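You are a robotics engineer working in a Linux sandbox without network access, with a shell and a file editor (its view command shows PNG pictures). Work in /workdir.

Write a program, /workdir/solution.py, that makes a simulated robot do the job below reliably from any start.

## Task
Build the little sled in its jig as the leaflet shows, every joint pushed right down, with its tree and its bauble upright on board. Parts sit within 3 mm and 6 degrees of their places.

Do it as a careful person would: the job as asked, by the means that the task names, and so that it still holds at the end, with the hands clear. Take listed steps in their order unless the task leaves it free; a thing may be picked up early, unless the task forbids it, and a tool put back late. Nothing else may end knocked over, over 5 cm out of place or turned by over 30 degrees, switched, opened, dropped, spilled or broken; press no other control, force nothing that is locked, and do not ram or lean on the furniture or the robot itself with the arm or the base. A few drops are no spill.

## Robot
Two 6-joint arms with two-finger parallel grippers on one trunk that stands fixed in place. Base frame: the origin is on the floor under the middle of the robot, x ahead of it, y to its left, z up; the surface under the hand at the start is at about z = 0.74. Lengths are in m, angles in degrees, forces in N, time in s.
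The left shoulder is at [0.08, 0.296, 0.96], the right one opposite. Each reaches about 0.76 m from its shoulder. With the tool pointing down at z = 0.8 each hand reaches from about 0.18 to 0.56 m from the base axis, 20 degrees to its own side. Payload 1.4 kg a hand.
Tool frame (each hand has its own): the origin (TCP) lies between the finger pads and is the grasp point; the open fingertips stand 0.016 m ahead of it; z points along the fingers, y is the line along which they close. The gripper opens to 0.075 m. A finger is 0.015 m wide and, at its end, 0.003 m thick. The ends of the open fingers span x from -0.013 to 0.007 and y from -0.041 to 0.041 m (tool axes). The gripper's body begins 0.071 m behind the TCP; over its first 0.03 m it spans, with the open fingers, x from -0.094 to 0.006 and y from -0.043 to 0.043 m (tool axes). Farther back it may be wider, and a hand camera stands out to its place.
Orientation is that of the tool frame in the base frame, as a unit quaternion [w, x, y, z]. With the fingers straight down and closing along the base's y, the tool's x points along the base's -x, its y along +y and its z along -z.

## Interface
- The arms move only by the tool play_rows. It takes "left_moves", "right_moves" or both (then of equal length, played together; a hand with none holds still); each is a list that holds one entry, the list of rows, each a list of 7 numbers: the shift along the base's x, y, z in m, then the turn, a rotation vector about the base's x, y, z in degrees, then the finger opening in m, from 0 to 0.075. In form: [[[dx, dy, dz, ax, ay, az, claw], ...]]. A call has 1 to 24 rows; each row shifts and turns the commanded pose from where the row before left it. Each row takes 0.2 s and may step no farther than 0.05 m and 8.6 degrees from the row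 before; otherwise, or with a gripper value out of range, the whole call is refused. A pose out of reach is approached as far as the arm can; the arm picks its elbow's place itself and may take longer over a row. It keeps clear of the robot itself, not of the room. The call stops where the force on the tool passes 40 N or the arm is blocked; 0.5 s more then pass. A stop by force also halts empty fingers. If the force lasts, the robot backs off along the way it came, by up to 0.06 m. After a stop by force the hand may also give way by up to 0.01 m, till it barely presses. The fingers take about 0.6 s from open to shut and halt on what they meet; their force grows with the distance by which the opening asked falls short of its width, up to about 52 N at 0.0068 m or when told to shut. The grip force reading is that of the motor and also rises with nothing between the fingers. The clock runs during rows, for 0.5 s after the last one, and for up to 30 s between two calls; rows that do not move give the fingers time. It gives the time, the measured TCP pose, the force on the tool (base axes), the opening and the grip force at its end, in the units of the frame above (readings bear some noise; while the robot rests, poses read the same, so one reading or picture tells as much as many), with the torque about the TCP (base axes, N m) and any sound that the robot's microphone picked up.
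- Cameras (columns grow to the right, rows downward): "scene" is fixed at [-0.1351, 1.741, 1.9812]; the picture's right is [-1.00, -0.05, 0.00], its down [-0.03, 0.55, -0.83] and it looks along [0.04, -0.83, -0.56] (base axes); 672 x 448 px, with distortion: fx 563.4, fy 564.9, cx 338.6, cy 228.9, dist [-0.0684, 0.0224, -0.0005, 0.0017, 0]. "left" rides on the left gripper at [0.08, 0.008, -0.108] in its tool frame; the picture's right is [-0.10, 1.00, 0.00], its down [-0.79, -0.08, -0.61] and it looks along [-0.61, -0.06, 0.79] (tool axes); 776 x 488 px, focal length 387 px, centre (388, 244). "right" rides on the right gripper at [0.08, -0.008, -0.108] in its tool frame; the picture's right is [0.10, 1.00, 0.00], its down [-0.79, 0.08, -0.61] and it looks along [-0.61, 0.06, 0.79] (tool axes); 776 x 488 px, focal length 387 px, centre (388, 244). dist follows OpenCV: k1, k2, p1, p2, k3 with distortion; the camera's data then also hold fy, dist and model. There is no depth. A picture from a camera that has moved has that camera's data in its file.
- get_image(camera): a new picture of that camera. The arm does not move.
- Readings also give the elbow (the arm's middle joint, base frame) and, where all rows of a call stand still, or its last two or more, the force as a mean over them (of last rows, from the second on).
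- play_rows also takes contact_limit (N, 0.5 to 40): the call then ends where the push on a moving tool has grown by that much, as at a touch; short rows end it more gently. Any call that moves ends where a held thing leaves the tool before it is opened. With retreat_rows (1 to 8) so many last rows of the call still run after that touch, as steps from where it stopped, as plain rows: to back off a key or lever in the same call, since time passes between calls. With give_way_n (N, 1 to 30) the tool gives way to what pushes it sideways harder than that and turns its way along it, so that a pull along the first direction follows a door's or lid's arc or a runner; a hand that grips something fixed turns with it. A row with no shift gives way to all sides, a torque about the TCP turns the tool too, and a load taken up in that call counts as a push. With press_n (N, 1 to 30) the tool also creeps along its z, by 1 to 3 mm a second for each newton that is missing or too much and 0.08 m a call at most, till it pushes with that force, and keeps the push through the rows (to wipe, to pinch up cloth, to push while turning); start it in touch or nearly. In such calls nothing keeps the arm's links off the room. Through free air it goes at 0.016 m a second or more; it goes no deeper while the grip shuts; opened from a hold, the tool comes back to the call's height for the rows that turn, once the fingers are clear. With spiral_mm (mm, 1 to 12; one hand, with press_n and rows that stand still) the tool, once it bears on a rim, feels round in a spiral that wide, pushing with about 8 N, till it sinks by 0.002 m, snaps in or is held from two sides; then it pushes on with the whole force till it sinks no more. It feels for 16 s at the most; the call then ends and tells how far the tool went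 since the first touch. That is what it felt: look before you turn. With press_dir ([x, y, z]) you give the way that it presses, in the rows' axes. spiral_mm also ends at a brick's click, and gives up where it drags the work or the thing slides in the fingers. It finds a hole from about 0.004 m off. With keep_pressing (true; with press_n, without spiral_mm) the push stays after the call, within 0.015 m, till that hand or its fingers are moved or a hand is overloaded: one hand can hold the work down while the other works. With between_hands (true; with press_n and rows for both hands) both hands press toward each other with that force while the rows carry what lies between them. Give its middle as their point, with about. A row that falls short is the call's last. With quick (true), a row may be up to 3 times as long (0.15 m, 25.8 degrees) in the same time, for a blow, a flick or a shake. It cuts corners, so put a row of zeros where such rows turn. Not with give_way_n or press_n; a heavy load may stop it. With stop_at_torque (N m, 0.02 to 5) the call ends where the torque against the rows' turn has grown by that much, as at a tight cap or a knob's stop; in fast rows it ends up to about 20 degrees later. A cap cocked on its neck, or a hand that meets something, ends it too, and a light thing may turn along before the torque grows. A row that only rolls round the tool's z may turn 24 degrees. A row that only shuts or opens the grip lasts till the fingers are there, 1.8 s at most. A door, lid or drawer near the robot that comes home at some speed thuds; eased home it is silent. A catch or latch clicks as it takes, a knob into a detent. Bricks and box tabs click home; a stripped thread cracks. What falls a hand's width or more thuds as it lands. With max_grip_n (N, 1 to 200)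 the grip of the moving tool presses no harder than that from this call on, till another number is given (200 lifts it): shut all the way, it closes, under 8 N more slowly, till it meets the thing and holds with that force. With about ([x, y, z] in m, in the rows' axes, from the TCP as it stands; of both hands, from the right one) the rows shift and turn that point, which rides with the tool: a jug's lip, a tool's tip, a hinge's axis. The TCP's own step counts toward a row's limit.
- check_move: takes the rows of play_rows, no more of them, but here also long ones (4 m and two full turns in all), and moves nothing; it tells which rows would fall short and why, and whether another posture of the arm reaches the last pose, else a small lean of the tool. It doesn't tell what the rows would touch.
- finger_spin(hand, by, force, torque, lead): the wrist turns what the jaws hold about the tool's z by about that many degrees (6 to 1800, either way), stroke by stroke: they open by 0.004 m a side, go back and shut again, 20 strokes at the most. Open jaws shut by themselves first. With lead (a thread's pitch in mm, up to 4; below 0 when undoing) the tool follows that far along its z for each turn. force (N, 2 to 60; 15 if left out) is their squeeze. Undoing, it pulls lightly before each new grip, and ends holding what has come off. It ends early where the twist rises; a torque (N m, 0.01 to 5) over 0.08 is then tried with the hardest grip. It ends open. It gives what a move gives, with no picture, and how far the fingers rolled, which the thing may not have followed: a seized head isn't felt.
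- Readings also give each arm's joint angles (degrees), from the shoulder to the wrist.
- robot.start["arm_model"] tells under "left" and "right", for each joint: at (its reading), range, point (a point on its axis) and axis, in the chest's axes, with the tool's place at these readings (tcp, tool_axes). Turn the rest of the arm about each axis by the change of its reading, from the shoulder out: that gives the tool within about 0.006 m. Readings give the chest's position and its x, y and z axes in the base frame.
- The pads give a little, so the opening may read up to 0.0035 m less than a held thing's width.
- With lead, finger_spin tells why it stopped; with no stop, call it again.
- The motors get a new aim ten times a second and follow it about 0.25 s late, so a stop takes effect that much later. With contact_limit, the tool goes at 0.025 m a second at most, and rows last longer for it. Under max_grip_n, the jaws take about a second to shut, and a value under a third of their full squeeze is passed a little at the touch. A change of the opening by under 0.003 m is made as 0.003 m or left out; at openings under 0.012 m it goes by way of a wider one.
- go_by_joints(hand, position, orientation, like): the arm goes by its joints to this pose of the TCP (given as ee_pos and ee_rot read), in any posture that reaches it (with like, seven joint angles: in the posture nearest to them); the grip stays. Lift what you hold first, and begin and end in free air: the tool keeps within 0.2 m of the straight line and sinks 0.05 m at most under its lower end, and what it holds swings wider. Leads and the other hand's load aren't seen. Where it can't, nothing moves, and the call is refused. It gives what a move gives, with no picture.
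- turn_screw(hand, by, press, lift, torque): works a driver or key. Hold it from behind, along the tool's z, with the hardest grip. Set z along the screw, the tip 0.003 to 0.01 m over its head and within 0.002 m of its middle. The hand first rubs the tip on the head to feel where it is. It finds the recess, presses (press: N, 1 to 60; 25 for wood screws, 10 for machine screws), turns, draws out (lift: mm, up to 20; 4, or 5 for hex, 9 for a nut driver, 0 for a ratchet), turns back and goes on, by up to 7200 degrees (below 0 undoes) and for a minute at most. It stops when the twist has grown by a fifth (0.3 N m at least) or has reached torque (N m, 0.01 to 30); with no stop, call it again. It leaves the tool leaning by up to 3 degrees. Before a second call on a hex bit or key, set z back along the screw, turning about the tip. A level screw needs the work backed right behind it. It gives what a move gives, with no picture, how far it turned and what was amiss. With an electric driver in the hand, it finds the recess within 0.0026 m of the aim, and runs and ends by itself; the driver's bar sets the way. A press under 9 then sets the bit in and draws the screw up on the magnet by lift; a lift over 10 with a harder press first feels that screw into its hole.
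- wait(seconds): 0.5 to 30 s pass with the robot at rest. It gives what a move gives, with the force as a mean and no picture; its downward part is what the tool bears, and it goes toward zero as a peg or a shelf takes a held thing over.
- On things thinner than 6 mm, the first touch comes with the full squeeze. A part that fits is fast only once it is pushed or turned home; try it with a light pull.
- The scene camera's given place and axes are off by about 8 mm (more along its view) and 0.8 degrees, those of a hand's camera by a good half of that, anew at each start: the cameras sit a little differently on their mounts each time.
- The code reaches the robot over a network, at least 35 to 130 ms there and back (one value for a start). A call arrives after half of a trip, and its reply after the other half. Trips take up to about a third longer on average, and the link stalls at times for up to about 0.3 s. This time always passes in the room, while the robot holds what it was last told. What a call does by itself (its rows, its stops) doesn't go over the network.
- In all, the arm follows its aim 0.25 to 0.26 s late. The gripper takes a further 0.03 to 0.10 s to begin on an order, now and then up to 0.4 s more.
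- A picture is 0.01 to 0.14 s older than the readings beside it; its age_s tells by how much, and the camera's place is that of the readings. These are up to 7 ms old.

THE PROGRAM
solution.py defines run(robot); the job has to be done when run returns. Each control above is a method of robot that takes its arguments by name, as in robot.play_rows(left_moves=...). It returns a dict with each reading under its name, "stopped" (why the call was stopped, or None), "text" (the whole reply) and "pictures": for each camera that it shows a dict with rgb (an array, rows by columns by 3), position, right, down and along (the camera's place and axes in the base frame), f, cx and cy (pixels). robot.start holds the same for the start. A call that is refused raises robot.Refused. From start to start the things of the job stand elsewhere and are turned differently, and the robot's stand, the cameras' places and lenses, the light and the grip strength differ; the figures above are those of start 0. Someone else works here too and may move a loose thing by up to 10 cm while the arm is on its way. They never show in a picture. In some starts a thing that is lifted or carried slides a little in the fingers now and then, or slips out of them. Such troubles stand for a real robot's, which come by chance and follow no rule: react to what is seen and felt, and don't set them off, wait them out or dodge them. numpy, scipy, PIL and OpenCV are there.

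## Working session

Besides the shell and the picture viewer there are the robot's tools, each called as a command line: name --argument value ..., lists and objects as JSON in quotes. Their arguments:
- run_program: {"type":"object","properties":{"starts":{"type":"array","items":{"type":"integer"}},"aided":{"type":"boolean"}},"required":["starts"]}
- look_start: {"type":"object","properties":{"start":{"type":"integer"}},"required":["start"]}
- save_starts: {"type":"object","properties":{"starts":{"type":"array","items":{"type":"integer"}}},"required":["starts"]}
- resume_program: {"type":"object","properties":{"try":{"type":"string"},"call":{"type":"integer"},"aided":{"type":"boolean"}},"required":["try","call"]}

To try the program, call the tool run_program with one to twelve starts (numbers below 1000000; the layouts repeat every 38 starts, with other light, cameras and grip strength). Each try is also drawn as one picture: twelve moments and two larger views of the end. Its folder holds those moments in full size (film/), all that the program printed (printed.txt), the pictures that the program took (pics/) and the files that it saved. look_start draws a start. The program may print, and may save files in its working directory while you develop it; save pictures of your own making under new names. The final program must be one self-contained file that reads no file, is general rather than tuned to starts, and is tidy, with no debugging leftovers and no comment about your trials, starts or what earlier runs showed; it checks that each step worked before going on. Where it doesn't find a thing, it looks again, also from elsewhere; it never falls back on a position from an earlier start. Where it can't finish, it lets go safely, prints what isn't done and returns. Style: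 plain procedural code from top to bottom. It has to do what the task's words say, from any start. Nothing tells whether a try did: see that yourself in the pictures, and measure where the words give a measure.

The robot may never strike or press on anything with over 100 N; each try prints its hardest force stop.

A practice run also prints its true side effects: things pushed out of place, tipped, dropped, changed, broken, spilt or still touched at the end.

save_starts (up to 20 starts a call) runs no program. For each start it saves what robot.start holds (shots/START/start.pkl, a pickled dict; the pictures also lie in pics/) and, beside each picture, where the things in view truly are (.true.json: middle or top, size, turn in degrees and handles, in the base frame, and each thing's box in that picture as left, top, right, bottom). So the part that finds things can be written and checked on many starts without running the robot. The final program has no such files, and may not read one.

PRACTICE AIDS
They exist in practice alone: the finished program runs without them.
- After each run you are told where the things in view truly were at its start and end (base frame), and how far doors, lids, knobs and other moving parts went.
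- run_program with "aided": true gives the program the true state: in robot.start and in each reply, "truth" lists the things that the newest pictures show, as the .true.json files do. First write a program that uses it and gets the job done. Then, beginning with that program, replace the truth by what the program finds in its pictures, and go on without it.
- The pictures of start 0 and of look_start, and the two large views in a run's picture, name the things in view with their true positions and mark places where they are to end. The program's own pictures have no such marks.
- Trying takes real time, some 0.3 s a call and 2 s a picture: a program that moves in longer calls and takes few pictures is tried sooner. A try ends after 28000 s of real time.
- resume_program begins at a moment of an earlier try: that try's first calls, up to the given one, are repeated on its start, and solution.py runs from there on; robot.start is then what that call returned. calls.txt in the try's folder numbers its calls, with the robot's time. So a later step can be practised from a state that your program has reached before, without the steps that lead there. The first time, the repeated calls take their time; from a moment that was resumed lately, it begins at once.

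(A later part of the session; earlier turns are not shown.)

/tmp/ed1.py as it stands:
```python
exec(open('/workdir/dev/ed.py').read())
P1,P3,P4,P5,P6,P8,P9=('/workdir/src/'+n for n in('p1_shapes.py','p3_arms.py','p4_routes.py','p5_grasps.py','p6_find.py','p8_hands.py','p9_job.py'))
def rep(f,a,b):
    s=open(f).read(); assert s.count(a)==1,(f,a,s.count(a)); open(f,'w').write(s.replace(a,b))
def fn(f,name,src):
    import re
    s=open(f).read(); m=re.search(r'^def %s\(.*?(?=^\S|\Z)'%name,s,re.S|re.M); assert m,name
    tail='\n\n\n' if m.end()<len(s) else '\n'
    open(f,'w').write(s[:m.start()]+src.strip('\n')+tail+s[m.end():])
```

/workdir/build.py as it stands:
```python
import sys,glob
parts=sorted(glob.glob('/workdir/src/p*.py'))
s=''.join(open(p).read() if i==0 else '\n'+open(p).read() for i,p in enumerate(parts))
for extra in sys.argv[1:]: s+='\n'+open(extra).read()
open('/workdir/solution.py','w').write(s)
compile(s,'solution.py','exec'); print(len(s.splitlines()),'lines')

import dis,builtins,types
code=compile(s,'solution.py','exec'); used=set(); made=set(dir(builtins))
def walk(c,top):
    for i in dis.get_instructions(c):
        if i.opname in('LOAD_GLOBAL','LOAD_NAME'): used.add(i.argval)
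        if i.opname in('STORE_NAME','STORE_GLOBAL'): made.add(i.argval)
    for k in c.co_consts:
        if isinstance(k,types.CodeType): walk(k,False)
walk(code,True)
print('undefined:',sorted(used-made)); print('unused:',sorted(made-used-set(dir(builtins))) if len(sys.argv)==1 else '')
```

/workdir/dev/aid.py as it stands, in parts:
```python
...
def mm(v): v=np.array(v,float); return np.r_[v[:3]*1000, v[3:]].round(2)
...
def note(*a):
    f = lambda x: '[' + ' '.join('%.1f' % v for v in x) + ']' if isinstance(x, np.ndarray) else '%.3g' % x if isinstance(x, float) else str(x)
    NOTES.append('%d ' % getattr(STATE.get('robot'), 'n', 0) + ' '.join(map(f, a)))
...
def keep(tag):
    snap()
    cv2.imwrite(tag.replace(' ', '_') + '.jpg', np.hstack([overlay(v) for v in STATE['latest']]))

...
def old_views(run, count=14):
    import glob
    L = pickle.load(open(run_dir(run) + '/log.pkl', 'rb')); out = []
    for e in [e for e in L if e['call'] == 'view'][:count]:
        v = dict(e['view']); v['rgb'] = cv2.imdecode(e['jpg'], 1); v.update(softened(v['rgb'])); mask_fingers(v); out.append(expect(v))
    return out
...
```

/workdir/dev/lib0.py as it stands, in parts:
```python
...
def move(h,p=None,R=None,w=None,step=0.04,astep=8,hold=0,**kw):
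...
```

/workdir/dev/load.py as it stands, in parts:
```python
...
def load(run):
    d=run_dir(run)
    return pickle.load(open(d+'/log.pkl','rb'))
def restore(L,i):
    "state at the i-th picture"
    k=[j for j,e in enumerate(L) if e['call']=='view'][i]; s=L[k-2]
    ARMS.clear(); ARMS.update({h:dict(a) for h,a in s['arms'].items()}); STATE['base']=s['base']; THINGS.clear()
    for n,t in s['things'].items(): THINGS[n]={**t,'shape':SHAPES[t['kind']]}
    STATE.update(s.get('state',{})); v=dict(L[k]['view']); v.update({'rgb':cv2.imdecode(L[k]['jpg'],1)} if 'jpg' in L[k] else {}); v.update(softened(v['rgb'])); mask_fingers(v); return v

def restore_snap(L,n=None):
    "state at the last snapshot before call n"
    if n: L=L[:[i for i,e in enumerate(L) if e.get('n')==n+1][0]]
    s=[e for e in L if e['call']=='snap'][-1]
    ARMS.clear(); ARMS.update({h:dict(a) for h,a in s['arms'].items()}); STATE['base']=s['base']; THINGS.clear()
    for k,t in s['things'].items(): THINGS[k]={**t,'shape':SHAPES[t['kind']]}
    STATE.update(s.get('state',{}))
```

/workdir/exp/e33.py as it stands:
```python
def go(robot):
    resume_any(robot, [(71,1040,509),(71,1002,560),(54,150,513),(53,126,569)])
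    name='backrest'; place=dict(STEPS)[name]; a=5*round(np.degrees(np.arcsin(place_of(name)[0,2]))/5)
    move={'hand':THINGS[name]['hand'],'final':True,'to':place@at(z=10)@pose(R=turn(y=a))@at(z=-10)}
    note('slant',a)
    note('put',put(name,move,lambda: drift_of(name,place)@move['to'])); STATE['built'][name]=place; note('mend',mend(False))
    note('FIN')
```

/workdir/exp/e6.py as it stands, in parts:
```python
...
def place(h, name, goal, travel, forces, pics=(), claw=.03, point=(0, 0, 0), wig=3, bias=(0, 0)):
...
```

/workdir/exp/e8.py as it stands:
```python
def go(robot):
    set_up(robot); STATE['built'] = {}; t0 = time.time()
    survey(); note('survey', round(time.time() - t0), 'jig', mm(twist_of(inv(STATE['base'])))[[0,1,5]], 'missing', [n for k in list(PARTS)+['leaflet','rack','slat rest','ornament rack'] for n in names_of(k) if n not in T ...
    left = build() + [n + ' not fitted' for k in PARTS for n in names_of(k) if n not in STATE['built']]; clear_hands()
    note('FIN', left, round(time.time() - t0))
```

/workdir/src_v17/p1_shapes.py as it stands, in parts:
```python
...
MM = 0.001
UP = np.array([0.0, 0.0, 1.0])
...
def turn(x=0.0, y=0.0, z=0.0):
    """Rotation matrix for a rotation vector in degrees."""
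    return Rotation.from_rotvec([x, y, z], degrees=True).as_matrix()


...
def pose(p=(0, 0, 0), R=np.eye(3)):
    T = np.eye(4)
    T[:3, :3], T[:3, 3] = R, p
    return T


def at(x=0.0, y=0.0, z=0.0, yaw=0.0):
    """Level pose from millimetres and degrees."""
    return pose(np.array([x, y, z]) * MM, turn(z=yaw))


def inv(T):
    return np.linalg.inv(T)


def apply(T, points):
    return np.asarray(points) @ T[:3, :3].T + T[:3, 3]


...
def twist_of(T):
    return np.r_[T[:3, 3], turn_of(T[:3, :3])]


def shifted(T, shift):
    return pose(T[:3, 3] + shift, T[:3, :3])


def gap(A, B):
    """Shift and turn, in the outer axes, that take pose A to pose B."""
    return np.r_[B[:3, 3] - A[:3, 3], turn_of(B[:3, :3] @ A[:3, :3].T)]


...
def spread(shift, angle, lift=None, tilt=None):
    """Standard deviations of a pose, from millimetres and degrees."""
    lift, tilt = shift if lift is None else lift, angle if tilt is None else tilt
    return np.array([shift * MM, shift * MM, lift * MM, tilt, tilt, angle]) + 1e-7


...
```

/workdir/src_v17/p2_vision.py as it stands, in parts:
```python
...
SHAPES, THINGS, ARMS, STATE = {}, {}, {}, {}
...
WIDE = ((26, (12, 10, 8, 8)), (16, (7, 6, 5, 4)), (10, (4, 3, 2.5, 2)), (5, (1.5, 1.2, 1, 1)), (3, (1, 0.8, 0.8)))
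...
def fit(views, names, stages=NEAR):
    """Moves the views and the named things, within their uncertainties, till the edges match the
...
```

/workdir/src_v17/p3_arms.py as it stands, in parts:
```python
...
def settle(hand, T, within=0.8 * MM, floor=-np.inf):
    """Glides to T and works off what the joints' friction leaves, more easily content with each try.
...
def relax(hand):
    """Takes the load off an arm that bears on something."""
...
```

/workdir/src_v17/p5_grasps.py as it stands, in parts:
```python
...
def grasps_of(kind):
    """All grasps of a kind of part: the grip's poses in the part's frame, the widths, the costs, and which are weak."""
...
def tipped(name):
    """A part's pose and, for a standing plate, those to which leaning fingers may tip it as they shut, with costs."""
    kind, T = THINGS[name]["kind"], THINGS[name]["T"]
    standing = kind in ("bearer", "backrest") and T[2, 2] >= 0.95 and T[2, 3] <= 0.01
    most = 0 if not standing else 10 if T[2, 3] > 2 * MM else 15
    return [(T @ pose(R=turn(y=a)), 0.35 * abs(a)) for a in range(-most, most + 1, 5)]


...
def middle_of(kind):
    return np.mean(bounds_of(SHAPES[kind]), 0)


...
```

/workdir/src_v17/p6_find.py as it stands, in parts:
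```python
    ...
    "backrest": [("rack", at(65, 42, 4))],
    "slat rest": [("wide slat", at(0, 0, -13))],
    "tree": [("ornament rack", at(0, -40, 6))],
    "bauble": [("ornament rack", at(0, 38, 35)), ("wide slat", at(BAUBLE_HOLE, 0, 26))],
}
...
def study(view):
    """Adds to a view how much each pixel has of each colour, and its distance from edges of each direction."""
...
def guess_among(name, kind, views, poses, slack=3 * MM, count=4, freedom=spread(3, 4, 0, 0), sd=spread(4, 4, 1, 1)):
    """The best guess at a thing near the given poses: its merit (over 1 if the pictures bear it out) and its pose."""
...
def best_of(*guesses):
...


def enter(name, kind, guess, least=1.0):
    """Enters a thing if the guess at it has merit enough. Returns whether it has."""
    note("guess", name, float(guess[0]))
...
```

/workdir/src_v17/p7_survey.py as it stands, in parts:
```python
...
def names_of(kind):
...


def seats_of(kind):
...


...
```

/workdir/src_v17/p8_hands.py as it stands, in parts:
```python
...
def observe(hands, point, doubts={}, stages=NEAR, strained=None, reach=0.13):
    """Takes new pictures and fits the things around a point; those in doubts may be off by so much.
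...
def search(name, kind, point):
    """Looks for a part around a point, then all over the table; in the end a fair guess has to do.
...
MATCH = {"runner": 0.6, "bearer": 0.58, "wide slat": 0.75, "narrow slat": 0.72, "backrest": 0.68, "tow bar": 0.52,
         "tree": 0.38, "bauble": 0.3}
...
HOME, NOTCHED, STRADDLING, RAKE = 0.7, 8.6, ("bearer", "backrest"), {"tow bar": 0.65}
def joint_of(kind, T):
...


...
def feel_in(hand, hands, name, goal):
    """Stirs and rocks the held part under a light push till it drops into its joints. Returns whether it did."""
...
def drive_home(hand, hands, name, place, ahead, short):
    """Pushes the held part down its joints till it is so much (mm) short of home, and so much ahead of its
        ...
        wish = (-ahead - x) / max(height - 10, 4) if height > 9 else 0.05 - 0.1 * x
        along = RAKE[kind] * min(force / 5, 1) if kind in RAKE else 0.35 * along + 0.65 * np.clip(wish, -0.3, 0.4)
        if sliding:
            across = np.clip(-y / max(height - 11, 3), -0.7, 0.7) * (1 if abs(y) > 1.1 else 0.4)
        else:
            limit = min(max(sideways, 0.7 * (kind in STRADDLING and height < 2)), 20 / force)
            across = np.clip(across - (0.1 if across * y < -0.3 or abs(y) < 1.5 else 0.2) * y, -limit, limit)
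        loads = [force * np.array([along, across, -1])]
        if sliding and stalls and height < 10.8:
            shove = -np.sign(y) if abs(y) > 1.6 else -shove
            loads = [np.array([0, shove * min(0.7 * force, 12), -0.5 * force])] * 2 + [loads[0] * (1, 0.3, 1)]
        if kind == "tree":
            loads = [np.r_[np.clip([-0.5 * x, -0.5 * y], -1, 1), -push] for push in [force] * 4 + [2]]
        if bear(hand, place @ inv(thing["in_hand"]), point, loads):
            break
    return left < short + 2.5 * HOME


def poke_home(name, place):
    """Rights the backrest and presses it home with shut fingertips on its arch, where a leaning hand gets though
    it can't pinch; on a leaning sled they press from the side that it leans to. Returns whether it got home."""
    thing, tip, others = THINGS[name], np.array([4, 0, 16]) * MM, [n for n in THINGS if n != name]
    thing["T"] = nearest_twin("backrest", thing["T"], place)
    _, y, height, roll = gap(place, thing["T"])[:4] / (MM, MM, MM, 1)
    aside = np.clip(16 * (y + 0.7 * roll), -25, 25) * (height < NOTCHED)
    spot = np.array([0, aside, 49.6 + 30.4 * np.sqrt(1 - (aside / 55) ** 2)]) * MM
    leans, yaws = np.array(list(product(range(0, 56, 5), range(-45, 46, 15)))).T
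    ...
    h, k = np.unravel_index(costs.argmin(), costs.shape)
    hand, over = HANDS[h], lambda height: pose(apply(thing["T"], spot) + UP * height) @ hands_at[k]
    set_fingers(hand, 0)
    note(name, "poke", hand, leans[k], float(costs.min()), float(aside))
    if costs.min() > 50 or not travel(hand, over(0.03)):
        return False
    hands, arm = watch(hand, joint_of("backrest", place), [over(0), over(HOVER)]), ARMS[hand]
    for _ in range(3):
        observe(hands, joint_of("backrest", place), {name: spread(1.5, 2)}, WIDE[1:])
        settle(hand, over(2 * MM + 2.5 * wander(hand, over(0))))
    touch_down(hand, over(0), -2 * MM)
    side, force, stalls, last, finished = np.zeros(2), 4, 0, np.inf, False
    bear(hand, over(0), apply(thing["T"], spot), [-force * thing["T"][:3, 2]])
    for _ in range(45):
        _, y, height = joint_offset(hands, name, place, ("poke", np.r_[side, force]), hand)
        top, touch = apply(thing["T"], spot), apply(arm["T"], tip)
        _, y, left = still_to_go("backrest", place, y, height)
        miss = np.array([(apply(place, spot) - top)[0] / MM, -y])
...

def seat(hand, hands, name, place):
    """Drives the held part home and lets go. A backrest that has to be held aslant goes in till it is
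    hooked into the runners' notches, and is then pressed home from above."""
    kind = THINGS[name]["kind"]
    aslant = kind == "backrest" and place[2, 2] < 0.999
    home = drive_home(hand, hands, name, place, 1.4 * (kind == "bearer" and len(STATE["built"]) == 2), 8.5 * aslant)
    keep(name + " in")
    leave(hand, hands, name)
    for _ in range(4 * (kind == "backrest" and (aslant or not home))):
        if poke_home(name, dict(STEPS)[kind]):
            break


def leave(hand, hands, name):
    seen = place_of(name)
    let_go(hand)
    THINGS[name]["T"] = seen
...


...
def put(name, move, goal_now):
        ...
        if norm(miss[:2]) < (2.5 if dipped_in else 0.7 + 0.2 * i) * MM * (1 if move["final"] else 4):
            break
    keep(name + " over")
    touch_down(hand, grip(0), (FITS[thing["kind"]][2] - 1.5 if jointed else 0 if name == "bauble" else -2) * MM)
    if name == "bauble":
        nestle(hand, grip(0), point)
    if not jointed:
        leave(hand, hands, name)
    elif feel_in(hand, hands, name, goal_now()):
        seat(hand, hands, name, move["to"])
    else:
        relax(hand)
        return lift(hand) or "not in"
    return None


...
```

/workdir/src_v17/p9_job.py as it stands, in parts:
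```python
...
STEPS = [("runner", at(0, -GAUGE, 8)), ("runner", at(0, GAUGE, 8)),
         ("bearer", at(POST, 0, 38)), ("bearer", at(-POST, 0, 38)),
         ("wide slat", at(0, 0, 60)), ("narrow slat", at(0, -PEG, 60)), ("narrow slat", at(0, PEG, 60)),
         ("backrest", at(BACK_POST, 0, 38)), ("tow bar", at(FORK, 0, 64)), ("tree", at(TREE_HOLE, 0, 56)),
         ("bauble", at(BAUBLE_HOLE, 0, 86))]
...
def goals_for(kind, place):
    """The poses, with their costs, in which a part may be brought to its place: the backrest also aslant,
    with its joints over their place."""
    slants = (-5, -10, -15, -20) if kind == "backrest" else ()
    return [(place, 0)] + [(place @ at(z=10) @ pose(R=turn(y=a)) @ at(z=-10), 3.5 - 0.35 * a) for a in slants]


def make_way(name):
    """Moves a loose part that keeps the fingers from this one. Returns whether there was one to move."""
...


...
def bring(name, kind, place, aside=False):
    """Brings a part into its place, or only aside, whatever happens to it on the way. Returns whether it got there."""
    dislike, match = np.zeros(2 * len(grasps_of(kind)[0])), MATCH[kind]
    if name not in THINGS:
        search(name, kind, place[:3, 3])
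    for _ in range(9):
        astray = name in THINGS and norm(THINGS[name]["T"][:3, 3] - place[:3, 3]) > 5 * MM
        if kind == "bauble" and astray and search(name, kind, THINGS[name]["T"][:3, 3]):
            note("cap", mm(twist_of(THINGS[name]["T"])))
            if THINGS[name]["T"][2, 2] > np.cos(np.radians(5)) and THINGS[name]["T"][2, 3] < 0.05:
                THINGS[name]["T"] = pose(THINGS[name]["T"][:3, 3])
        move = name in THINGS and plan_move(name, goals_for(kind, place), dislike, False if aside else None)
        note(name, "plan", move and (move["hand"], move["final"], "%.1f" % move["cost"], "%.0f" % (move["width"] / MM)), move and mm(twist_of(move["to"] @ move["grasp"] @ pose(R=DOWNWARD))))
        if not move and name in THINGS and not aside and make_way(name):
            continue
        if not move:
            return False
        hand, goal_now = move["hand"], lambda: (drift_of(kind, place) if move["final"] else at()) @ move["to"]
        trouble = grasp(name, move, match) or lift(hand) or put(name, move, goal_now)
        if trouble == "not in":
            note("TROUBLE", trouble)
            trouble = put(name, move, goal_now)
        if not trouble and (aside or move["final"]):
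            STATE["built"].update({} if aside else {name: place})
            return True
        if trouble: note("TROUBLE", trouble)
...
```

```bash
cd /workdir; cp -r src src_v18; python3 - <<'EOF'
exec(open('/tmp/ed1.py').read())
rep(P6,'''    "slat rest": [("wide slat", at(0, 0, -13))],
''','''    "slat rest": [("wide slat", at(0, 0, -13))],
    "narrow slat": [("wide slat", at(0, -60)), ("wide slat", at(0, 60))],
''')
rep(P9,'''    dislike, match = np.zeros(2 * len(grasps_of(kind)[0])), MATCH[kind]
''','''    dislike, match, in_doubt = np.zeros(2 * len(grasps_of(kind)[0])), MATCH[kind], not aside
''')
rep(P9,'''        if not move and name in THINGS and not aside and make_way(name):
            continue
        if not move:
            return False
''','''        if not move and name in THINGS and in_doubt:
            in_doubt = False
            search(name, kind, apply(THINGS[name]["T"], middle_of(kind)))
            continue
        if not move and name in THINGS and not aside and make_way(name):
            continue
        if not move:
            return False
''')
EOF
cat > /tmp/a1.py <<'EOF'
exec(open('/workdir/dev/load.py').read())
L=load((74,1019)); restore_snap(L,34)
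views=[study(v) for v in old_views((74,1019))]
del THINGS['narrow slat 2'], THINGS['narrow slat 1']
for n in names_of('narrow slat'):
    g=guess_among(n,'narrow slat',views,seats_of('narrow slat')); print(g[0], mm(twist_of(g[1]))); enter(n,'narrow slat',g)
EOF
python3 /tmp/a1.py
```

```text
1.342216988759697 [-74.39 -95.56  12.85   0.26   0.05   0.56]
1.2497456833450067 [ -73.47 -215.41   13.7    -0.25   -0.21    0.37]
```

```bash
cd /workdir; for d in 074_start1024 $(ls runs | grep -E "^0[67]._start(174|156|126|114|121)$" | tail -4); do echo == $d; awk '/held backrest/{p=1} p&&/poke [lr]|sled/{p=0} p' runs/$d/notes.txt | grep -E "feel|drive" | cut -c1-105 | head -16; done
```

```text
== 074_start1024
488    feel [0.0 0.0 1.5] [-1.1 0.5 15.5] [0.1 0.6 -0.1] [-0.1 -0.2 0.3] [0.0 -0.2 0.2] [-0.1 -0.3 0.1] 0
490    drive [0.0 0.0 0.0] 1 [-1.7 0.5 15.5] [0.1 0.7 0.0] [-0.1 -0.3 0.3] [0.0 -0.2 0.2] [-0.1 -0.3 0.1]
493    drive [0.4 -0.1 -2.0] 1 [-1.9 0.9 14.5] [0.0 0.2 -0.1] [-0.2 -0.1 0.2] [0.0 0.0 0.3] [-0.4 -0.1 0.
496    drive [1.1 -0.3 -3.5] 1 [-1.7 0.8 14.5] [0.1 0.5 -0.1] [-0.1 -0.1 0.2] [0.1 -0.1 0.1] [-0.1 -0.1 0
499    drive [1.9 -0.5 -5.2] 1 [-1.4 0.8 14.4] [0.2 0.3 -0.0] [0.2 -0.1 0.2] [0.3 -0.1 0.1] [0.2 -0.2 0.1
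502    drive [2.4 -0.6 -7.1] 1 [-1.1 0.8 14.4] [0.1 -0.0 -0.0] [0.5 -0.0 0.2] [0.6 0.0 0.2] [0.5 -0.1 0.1
505    drive [2.7 -0.8 -9.3] 1 [-1.2 0.7 14.1] [0.2 -0.2 -0.0] [0.5 -0.1 0.2] [0.6 -0.0 0.2] [0.6 -0.1 0.
508    drive [3.4 -1.0 -11.8] 1 [-1.3 0.5 13.7] [0.4 -0.0 -0.2] [0.5 -0.1 0.2] [0.6 -0.1 0.2] [0.6 -0.2 0
511    drive [4.5 -1.1 -14.6] 1 [-1.1 0.3 12.7] [0.4 0.1 -0.3] [0.6 -0.2 0.2] [0.7 -0.2 0.2] [0.6 -0.2 0.
514    drive [4.3 -1.0 -14.6] 1 [-1.1 0.3 12.5] [0.3 -0.0 -0.3] [0.6 -0.2 0.2] [0.7 -0.2 0.2] [0.5 -0.2 0
517    drive [5.1 -1.1 -17.9] 1 [-1.1 0.2 12.5] [0.3 -0.1 -0.3] [0.6 -0.2 0.2] [0.7 -0.2 0.3] [0.6 -0.2 0
520    drive [6.1 -1.2 -21.6] 1 [-1.1 0.2 12.3] [0.3 0.1 -0.3] [0.6 -0.3 0.3] [0.8 -0.2 0.2] [0.7 -0.2 0.
523    drive [7.0 -1.3 -25.8] 1 [-1.0 1.1 11.8] [0.1 0.0 -0.2] [0.6 0.9 1.3] [0.5 0.9 2.8] [0.6 1.1 0.3] 
526    drive [6.7 -1.0 -26.0] 1 [1.3 2.1 4.3] [0.3 -0.0 0.2] [0.8 2.3 0.5] [0.7 0.7 3.5] [0.8 2.6 -0.7] 0
== 069_start156
531    feel [0.0 0.0 1.5] [-0.1 0.1 15.3] [-0.2 0.2 -0.1] [0.2 -0.2 0.5] [0.2 -0.1 0.3] [0.2 -0.3 0.2] 0.
533    drive [0.0 0.0 0.0] 1 [-0.3 -0.1 15.2] [-0.2 0.2 0.1] [0.2 -0.3 0.5] [0.2 -0.1 0.3] [0.1 -0.4 0.3]
536    drive [0.1 -0.0 -2.0] 1 [-0.4 0.2 15.2] [-0.1 0.2 -0.0] [0.1 -0.1 0.4] [0.2 -0.0 0.3] [0.1 -0.2 0.
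539    drive [0.2 -0.1 -3.5] 1 [-0.3 0.1 15.1] [-0.1 -0.0 0.0] [0.2 -0.2 0.4] [0.2 -0.1 0.3] [-0.1 -0.3 0
542    drive [0.3 -0.1 -5.2] 1 [-0.3 0.2 15.0] [-0.0 0.1 0.0] [0.2 -0.2 0.4] [0.3 -0.1 0.3] [-0.0 -0.3 0.
545    drive [0.4 -0.2 -7.1] 1 [-0.2 0.5 14.3] [-0.1 -0.0 0.0] [0.2 0.2 0.5] [0.4 0.3 0.5] [0.1 0.2 0.3] 
548    drive [0.5 -0.2 -9.3] 1 [-0.1 0.7 14.0] [-0.0 0.1 -0.1] [0.2 0.5 0.5] [0.4 0.6 0.5] [0.3 0.5 0.1] 
551    drive [0.5 -0.3 -11.8] 1 [-0.0 1.1 13.0] [-0.0 0.2 0.0] [0.3 1.1 0.7] [0.5 1.2 1.3] [0.3 1.1 0.0] 
554    drive [0.2 -0.5 -14.6] 1 [0.0 1.3 11.9] [-0.0 -0.1 0.0] [0.3 1.4 0.7] [0.5 1.6 1.6] [0.3 1.5 -0.0]
557    drive [0.0 -0.5 -14.6] 1 [0.0 1.4 11.2] [0.0 0.2 0.0] [0.3 1.5 0.8] [0.5 1.7 1.8] [0.3 1.6 -0.1] 0
560    drive [-0.1 -0.6 -17.9] 1 [-0.1 1.5 9.5] [0.0 0.1 0.0] [0.2 1.6 0.8] [0.3 1.8 1.9] [0.3 1.8 -0.2] 
```

```bash
cd /workdir; python3 - <<'EOF'
exec(open('/tmp/ed1.py').read())
rep(P8,'''        if sliding and stalls and height < 10.8:
            shove = -np.sign(y) if abs(y) > 1.6 else -shove
            loads = [np.array([0, shove * min(0.7 * force, 12), -0.5 * force])] * 2 + [loads[0] * (1, 0.3, 1)]
''','''        if short and stalls and height < 13.2 and x < -0.8:  # a slanted plate's lower edge falls short of the notches
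            relax(hand)
            settle(hand, shifted(place @ inv(thing["in_hand"]), (MM, 0, (height + 1) * MM)))
        elif sliding and stalls and height < 10.8:
            shove = -np.sign(y) if abs(y) > 1.6 else -shove
            push = min(0.7 * force, 6 if short else 12)
            loads = [np.array([0, shove * push, -0.5 * force])] * 2 + [loads[0] * (1, 0.3, 1)]
''')
fn(P8,'seat','''
def seat(hand, hands, name, place):
    """Drives the held part home and lets go. A backrest that has to be held aslant goes in till it is hooked into
    the runners' notches, and is then pressed home from above; unhooked it would fall. Returns whether it was let go."""
    kind = THINGS[name]["kind"]
    aslant = kind == "backrest" and place[2, 2] < 0.999
    home = drive_home(hand, hands, name, place, 1.4 * (kind == "bearer" and len(STATE["built"]) == 2), 8.5 * aslant)
    keep(name + " in")
    if aslant and not home:
        return False
    leave(hand, hands, name)
    for _ in range(4 * (kind == "backrest" and (aslant or not home))):
        if poke_home(name, dict(STEPS)[kind]):
            break
    return True
''')
rep(P8,'''    elif feel_in(hand, hands, name, goal_now()):
        seat(hand, hands, name, move["to"])
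    else:
''','''    elif not (feel_in(hand, hands, name, goal_now()) and seat(hand, hands, name, move["to"])):
''')
EOF
sed -i 's/\[(71,1040,509),/[(74,1078,541),(71,1040,509),/' exp/e33.py; python3 build.py dev/aid.py exp/e33.py; grep -n "return left < short" src/p8_hands.py
```

```text
2547 lines
undefined: []
unused: 
357:    return left < short + 2.5 * HOME
```

```bash
cd /workdir; python3 - <<'EOF'
exec(open('/tmp/ed1.py').read())
rep(P8,'''    return left < short + 2.5 * HOME
''','''    return (height - short if short else left) < 2.5 * HOME
''')
EOF
python3 build.py dev/aid.py exp/e33.py
```

```text
2547 lines
undefined: []
unused: 
```

resume_program --try "074_start1078" --call 541

```text
start 1078: the program crashed; ended at 572 s after 1 calls; force stops 0; side effects: sledge back is still touched; picture: runs/075_start1078/film.png
truly, at the start (base frame, m): sled runner middle [0.555, 0.232, 0.778], turned -87.0 degrees; sled runner middle [0.557, 0.187, 0.778], turned -87.0 degrees; cross bearer middle [0.365, 0.303, 0.756], turned 104.0 degrees; cross bearer middle [0.39, 0.111, 0.756], turned -158.0 degrees; backrest middle [0.626, 0.318, 0.784], turned -87.0 degrees; narrow slat middle [0.425, -0.08, 0.756], turned -86.0 degrees; narrow slat middle [0.434, -0.2, 0.756], turned -86.0 degrees; wide slat middle [0.429, -0.14, 0.756], turned -86.0 degrees; tow bar middle [0.691, -0.187, 0.748], turned 94.0 degrees; small bauble middle [0.623, 0.002, 0.786], turned 16.0 degrees; mini yarn tree middle [0.517, -0.267, 0.777], turned -15.0 degrees; slat rest middle [0.429, -0.14, 0.746], turned -86.0 degrees; clear dome middle [0.487, 0.58, 0.777], turned -90.0 degrees; ornament rack middle [0.617, -0.076, 0.748], turned -101.0 degrees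; green mailer left inner wall middle [0.475, -0.376, 0.741], turned to -0.0 degrees (shut 90.0, open 0.0); name board middle [0.637, 0.54, 0.763], turned -90.0 degrees
truly, at the end (base frame, m): sled runner middle [0.557, 0.12, 0.782], turned -90.0 degrees; sled runner middle [0.556, 0.04, 0.782], turned -90.0 degrees; cross bearer middle [0.517, 0.08, 0.794], turned 90.0 degrees; cross bearer middle [0.622, 0.08, 0.794], turned -90.0 degrees; backrest middle [0.641, 0.078, 0.86], turned -90.0 degrees; narrow slat middle [0.569, 0.038, 0.803], turned -90.0 degrees; narrow slat middle [0.569, 0.122, 0.803], turned -90.0 degrees; wide slat middle [0.569, 0.08, 0.803], turned -90.0 degrees; small bauble middle [0.622, -0.039, 0.784], turned 5.0 degrees; mini yarn tree middle [0.517, -0.267, 0.777], turned -15.0 degrees; ornament rack middle [0.614, -0.076, 0.748], turned -100.0 degrees; leaflet middle [0.84, 0.129, 0.873], turned -101.0 degrees; slotted rack middle [0.563, 0.273, 0.745], turned -87.0 degrees; slat rest middle [0.429, -0.14, 0.746], turned -86.0 degrees
truly, parts that move: green mailer left inner wall turns from 90 (shut) to 0 (open) degrees: -0 at the start, -0 to -0 on the way, -0 at the end; green mailer left front ear turns from 90 (shut) to 0 (open) degrees: -0 at the start, -0 to -0 on the way, -0 at the end; green mailer left wall top turns from 90 (shut) to 0 (open) degrees: -0 at the start, -0 to -0 on the way, -0 at the end; green mailer left outer wall turns from 90 (shut) to 0 (open) degrees: -0 at the start, -0 to -0 on the way, -0 at the end; green mailer front wall turns from 90 (shut) to 0 (open) degrees: -0 at the start, -0 to -0 on the way, -0 at the end; green mailer left back ear turns from 90 (shut) to 0 (open) degrees: 0 at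 the start, 0 to 0 on the way, 0 at the end
resumed (74, 1078) 541 miss 0.0004
Traceback (most recent call last):
  File "solution.py", line 2476, in run
    try: go(robot)
         ~~^^^^^^^
  File "solution.py", line 2546, in go
    note('put',put(name,move,lambda: drift_of(name,place)@move['to'])); STATE['built'][name]=place; note('mend',mend(False))
               ~~~^^^^^^^^^^^^^^^^^^^^^^^^^^^^^^^^^^^^^^^^^^^^^^^^^^^
  File "solution.py", line 2107, in put
    if not travel(hand, grip(entry + 0.025)):
                        ~~~~^^^^^^^^^^^^^^^
  File "solution.py", line 2106, in <lambda>
    grip = lambda height: lifted(hand, goal_now() @ inv(thing["in_hand"]), UP, height)
                                                        ~~~~~^^^^^^^^^^^
KeyError: 'in_hand'
```

```bash
cd /workdir; sed -i 's/(74,1078,541)/(74,1078,543)/' exp/e33.py; python3 build.py dev/aid.py exp/e33.py; head -3 exp/e33.py
```

```text
2547 lines
undefined: []
unused: 
def go(robot):
    resume_any(robot, [(74,1078,543),(71,1040,509),(71,1002,560),(54,150,513),(53,126,569)])
    name='backrest'; place=dict(STEPS)[name]; a=5*round(np.degrees(np.arcsin(place_of(name)[0,2]))/5)
```

resume_program --try "074_start1078" --call 543

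```text
start 1078: the program ran to its end; ended at 689 s after 153 calls; force stops 0; side effects: none; picture: runs/076_start1078/film.png
truly, at the start (base frame, m): sled runner middle [0.555, 0.232, 0.778], turned -87.0 degrees; sled runner middle [0.557, 0.187, 0.778], turned -87.0 degrees; cross bearer middle [0.365, 0.303, 0.756], turned 104.0 degrees; cross bearer middle [0.39, 0.111, 0.756], turned -158.0 degrees; backrest middle [0.626, 0.318, 0.784], turned -87.0 degrees; narrow slat middle [0.425, -0.08, 0.756], turned -86.0 degrees; narrow slat middle [0.434, -0.2, 0.756], turned -86.0 degrees; wide slat middle [0.429, -0.14, 0.756], turned -86.0 degrees; tow bar middle [0.691, -0.187, 0.748], turned 94.0 degrees; small bauble middle [0.623, 0.002, 0.786], turned 16.0 degrees; mini yarn tree middle [0.517, -0.267, 0.777], turned -15.0 degrees; slat rest middle [0.429, -0.14, 0.746], turned -86.0 degrees; clear dome middle [0.487, 0.58, 0.777], turned -90.0 degrees; ornament rack middle [0.617, -0.076, 0.748], turned -101.0 degrees; green mailer left inner wall middle [0.475, -0.376, 0.741], turned to -0.0 degrees (shut 90.0, open 0.0); name board middle [0.637, 0.54, 0.763], turned -90.0 degrees
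truly, at the end (base frame, m): sled runner middle [0.557, 0.12, 0.782], turned -90.0 degrees; sled runner middle [0.557, 0.04, 0.782], turned -90.0 degrees; cross bearer middle [0.517, 0.08, 0.794], turned 90.0 degrees; cross bearer middle [0.622, 0.08, 0.794], turned -90.0 degrees; backrest middle [0.66, 0.08, 0.818], turned -90.0 degrees; narrow slat middle [0.57, 0.038, 0.803], turned -90.0 degrees; narrow slat middle [0.57, 0.122, 0.803], turned -90.0 degrees; wide slat middle [0.57, 0.08, 0.803], turned -90.0 degrees; tow bar middle [0.691, -0.187, 0.748], turned 94.0 degrees; small bauble middle [0.622, -0.039, 0.784], turned 5.0 degrees; mini yarn tree middle [0.517, -0.267, 0.777], turned -15.0 degrees; leaflet middle [0.84, 0.129, 0.873], turned -101.0 degrees; ornament rack middle [0.614, -0.076, 0.748], turned -100.0 degrees; slat rest middle [0.429, -0.14, 0.746], turned -86.0 degrees; slotted rack middle [0.563, 0.273, 0.745], turned -87.0 degrees; green mailer left inner wall middle [0.475, -0.376, 0.741], turned to -0.0 degrees (shut 90.0, open 0.0)
truly, parts that move: green mailer left inner wall turns from 90 (shut) to 0 (open) degrees: -0 at the start, -0 to -0 on the way, -0 at the end; green mailer left outer wall turns from 90 (shut) to 0 (open) degrees: -0 at the start, -0 to -0 on the way, -0 at the end
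resumed (74, 1078) 543 miss 0.0005
```

```bash
cd /workdir; cut -c1-175 runs/076_start1078/notes.txt
```

```text
544 slant -20
548 held backrest 0.77 [-0.5 -0.1 -0.4 0.7 -1.3 0.5]
553 over backrest 0.79 miss [1.6 -0.7 5.0 -0.2 -0.5 -0.2]
556 over backrest 0.81 miss [-0.9 0.2 -0.7 0.0 0.3 0.3]
558 over backrest 0.81 miss [-0.9 0.3 -0.7 0.1 0.3 0.3]
563 down [-0.4 -0.6 15.2 -0.1 0.3 0.1] 5
565    feel [0.0 0.0 1.5] [0.3 0.4 15.8] [-0.2 0.4 0.1] [-0.5 -0.3 0.4] [-0.5 0.0 0.4] [-0.8 -0.3 0.4] 0.80 
567    drive [0.0 0.0 0.0] 1 [-0.1 0.1 15.9] [-0.1 0.4 -0.2] [-0.5 -0.4 0.4] [-0.5 -0.1 0.4] [-0.8 -0.5 0.5] 0.80 
570    drive [0.0 -0.1 -2.0] 1 [0.0 0.3 14.9] [0.0 0.3 -0.1] [-0.4 -0.1 0.4] [-0.5 0.2 0.4] [-0.7 -0.2 0.2] 0.78 
573    drive [0.0 -0.1 -3.5] 1 [0.1 0.3 14.7] [-0.3 0.3 -0.2] [-0.3 -0.1 0.4] [-0.5 0.3 0.5] [-0.6 -0.1 0.2] 0.79 
576    drive [-0.1 -0.2 -5.2] 1 [0.1 0.3 14.5] [-0.5 0.0 -0.2] [-0.3 0.0 0.4] [-0.4 0.3 0.6] [-0.5 -0.0 0.2] 0.78 
579    drive [-0.1 -0.2 -7.1] 1 [0.0 0.5 13.7] [-0.4 0.2 0.1] [-0.2 0.3 0.4] [-0.3 0.7 0.9] [-0.5 0.2 0.1] 0.78 
582    drive [-0.1 -0.5 -9.3] 1 [-0.5 0.7 9.1] [0.0 0.4 -0.0] [-0.1 0.6 0.4] [-0.2 0.9 1.0] [-0.4 0.5 -0.0] 0.75 
589 backrest poke left 45 3.85 0
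605 down [0.4 -0.6 3.7 -0.3 -0.5 0.1] 3
608    poke [0.0 0.0 4.0] [-1.1 0.2 9.6] [-0.9 -20.5 -0.4] [-0.5 0.3 0.2] [-0.4 0.4 0.5] [-0.4 0.3 0.1] 0.86  [0.1 -0.5 2.1]
611    poke [0.8 -0.0 4.0] [-0.1 0.6 9.1] [-0.3 -18.9 -0.3] [0.2 1.1 0.6] [0.3 1.2 1.6] [0.5 0.8 -0.1] 0.88  [0.1 -0.5 2.0]
614    poke [1.5 -0.0 5.8] [0.5 0.9 8.8] [-0.2 -16.4 -0.6] [0.3 1.3 0.5] [0.5 1.5 1.4] [0.6 1.0 -0.2] 0.91  [0.1 -0.5 2.0]
617    poke [2.3 -0.1 7.8] [1.5 1.1 7.8] [-1.4 -9.0 -0.1] [0.4 1.4 0.4] [0.5 1.8 1.3] [0.6 1.0 -0.2] 0.89  [0.1 -0.4 2.0]
620    poke [2.9 -0.4 7.8] [1.8 1.1 7.7] [-0.4 -1.3 0.1] [0.5 1.1 0.2] [0.6 1.6 0.7] [0.4 0.8 -0.2] 0.90  [0.0 -0.4 2.0]
623    poke [2.3 -0.7 10.1] [1.6 1.0 7.6] [-0.3 0.8 0.0] [0.5 1.0 0.2] [0.5 1.6 0.5] [0.3 0.7 -0.1] 0.90  [0.0 -0.4 2.0]
626    poke [1.3 -1.0 12.7] [-0.1 1.3 10.6] [1.3 1.3 -0.7] [0.3 1.0 0.2] [0.4 1.7 0.7] [0.2 0.5 0.0] 0.34  [-3.6 1.2 -6.6]
632 backrest poke left 45 3.98 0
650 down [-1.4 -0.4 -3.0 -0.1 -0.1 -0.3] 6
653    poke [0.0 0.0 4.0] [0.5 -0.2 6.0] [0.9 -6.9 0.4] [-0.0 -0.1 0.3] [0.1 0.0 0.3] [-0.0 -0.3 0.4] 0.61  [-16.9 5.7 -25.3]
659 backrest poke left 45 3.94 -0.443
680 down [2.4 -0.6 2.2 -0.2 -0.7 0.1] 5
683    poke [0.0 0.0 4.0] [0.6 0.0 0.8] [-0.3 -3.3 -0.4] [0.1 0.1 0.3] [0.2 0.4 0.3] [0.3 0.0 0.1] 0.89  [1.6 0.2 2.2]
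686    poke [0.4 -0.0 4.0] [0.8 0.1 0.5] [-0.3 -2.0 -0.4] [0.2 0.2 0.2] [0.2 0.5 0.2] [0.3 0.1 0.1] 0.90  [1.7 0.3 2.1]
689    poke [0.6 -0.0 8.2] [0.7 0.3 -0.3] [-0.2 -1.7 -0.4] [0.1 0.5 0.3] [0.2 0.8 0.6] [0.2 0.3 0.1] 0.89  [1.8 0.3 2.0]
694 put None
696 sled r2(0.1 0.0 0.0 -0.2 -0.1 0.0|0.9) r1(-0.1 0.1 0.2 0.2 -0.0 0.0|0.8) b1(0.1 0.4 -0.0 -0.1 -0.3 0.2|0.7) b2(-0.2 -0.0 0.2 -0.1 0.3 0.1|0.8) wt(-0.0 0.1 0.2 0.7 -0.2 -0.
696 mend []
696 FIN
```

```bash
cd /workdir; python3 - <<'EOF'
exec(open('/tmp/ed1.py').read())
rep(P8,'''def poke_home(name, place):''','''def slanted(place, angle):
    """The backrest's place, tipped about its joints."""
    return place @ at(z=10) @ pose(R=turn(y=angle)) @ at(z=-10)


def find_backrest(hands, place):
    """Measures the backrest on the runners, where it may also have jumped home or tipped."""
    name, thing = "backrest", THINGS["backrest"]
    best = observe(hands, joint_of(name, place), {name: spread(1.5, 2)}, WIDE[1:])[name], thing["T"]
    for height, angle in ((0, 0), (8, 0), (9, -20), (9, -40)) if best[0] < MATCH[name] + 0.1 else ():
        thing["T"] = shifted(slanted(place, angle), UP * height * MM)
        share, count = fit([dict(view) for view in STATE["latest"]], [name], WIDE)[name]
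        best = best_of(best, (share * count / (count + 3), thing["T"]))
    thing["T"] = best[1]
    note("found", "%.2f" % best[0], mm(gap(place, best[1])))


def poke_home(name, place):''')
rep(P8,'''        observe(hands, joint_of("backrest", place), {name: spread(1.5, 2)}, WIDE[1:])
        settle(''','''        find_backrest(hands, place)
        settle(''')
rep(P8,'''    observe(hands, joint_of("backrest", place), {name: spread(1.5, 2)}, WIDE[1:])
    return home''','''    find_backrest(hands, place)
    return home''')
rep(P9,'''[(place @ at(z=10) @ pose(R=turn(y=a)) @ at(z=-10), 3.5 - 0.35 * a) for a in slants]''','''[(slanted(place, angle), 3.5 - 0.35 * angle) for angle in slants]''')
EOF
python3 build.py dev/aid.py exp/e33.py
cat > /tmp/a2.py <<'EOF'
exec(open('/workdir/dev/load.py').read())
place=dict(STEPS)['backrest']
for run,calls in (((76,1078),(630,636,657)),((74,1078),(600,612,628,715))):
    L=load(run); idx=[j for j,e in enumerate(L) if e['call']=='view']
    for n in calls:
        i=min(range(len(idx)),key=lambda i:abs(L[idx[i]-1]['n']-n))
        pair=[k for k in (i-1,i,i+1) if 0<=k<len(idx) and abs(L[idx[k]-1]['n']-L[idx[i]-1]['n'])<=1]
        views=[restore(L,k) for k in pair]; thing=THINGS['backrest']; T0=thing['T']; out=[]
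        for T in [T0]+[shifted(slanted(place,a),UP*h*MM) for h,a in ((0,0),(8,0),(9,-20),(9,-40))]:
            thing['T']=T; thing['sd']=spread(1.5,2)
            s,c=fit([dict(v) for v in views],['backrest'],WIDE)['backrest']; g=mm(gap(place,thing['T'])); out.append('%.2f(z%.0f a%.0f)'%(s*c/(c+3),g[2],g[4]))
        print(run,n,len(views),*out)
EOF
python3 /tmp/a2.py
```

```text
2564 lines
undefined: []
unused: 
(76, 1078) 630 2 0.36(z10 a-1) 0.87(z0 a-4) 0.65(z5 a-4) 0.54(z8 a-10) 0.32(z11 a-41)
(76, 1078) 636 2 0.37(z10 a-4) 0.86(z-0 a-4) 0.59(z7 a-4) 0.45(z10 a-14) 0.32(z11 a-41)
(76, 1078) 657 2 0.89(z3 a-4) 0.89(z0 a-4) 0.66(z6 a-4) 0.46(z10 a-13) 0.33(z10 a-40)
(74, 1078) 600 2 0.42(z11 a-23) 0.27(z-0 a1) 0.26(z8 a1) 0.40(z9 a-22) 0.52(z12 a-40)
(74, 1078) 612 2 0.35(z10 a-15) 0.30(z0 a-3) 0.27(z7 a-4) 0.35(z10 a-16) 0.40(z14 a-42)
(74, 1078) 628 2 0.36(z10 a-15) 0.24(z-0 a-2) 0.30(z8 a1) 0.32(z10 a-17) 0.81(z14 a-38)
(74, 1078) 715 2 0.32(z15 a-18) 0.21(z0 a-2) 0.30(z9 a0) 0.31(z10 a-20) 0.80(z15 a-39)
```

```bash
cd /workdir; cp -r src src_v19; python3 build.py dev/aid.py exp/e8.py
```

```text
2562 lines
undefined: []
unused: 
```

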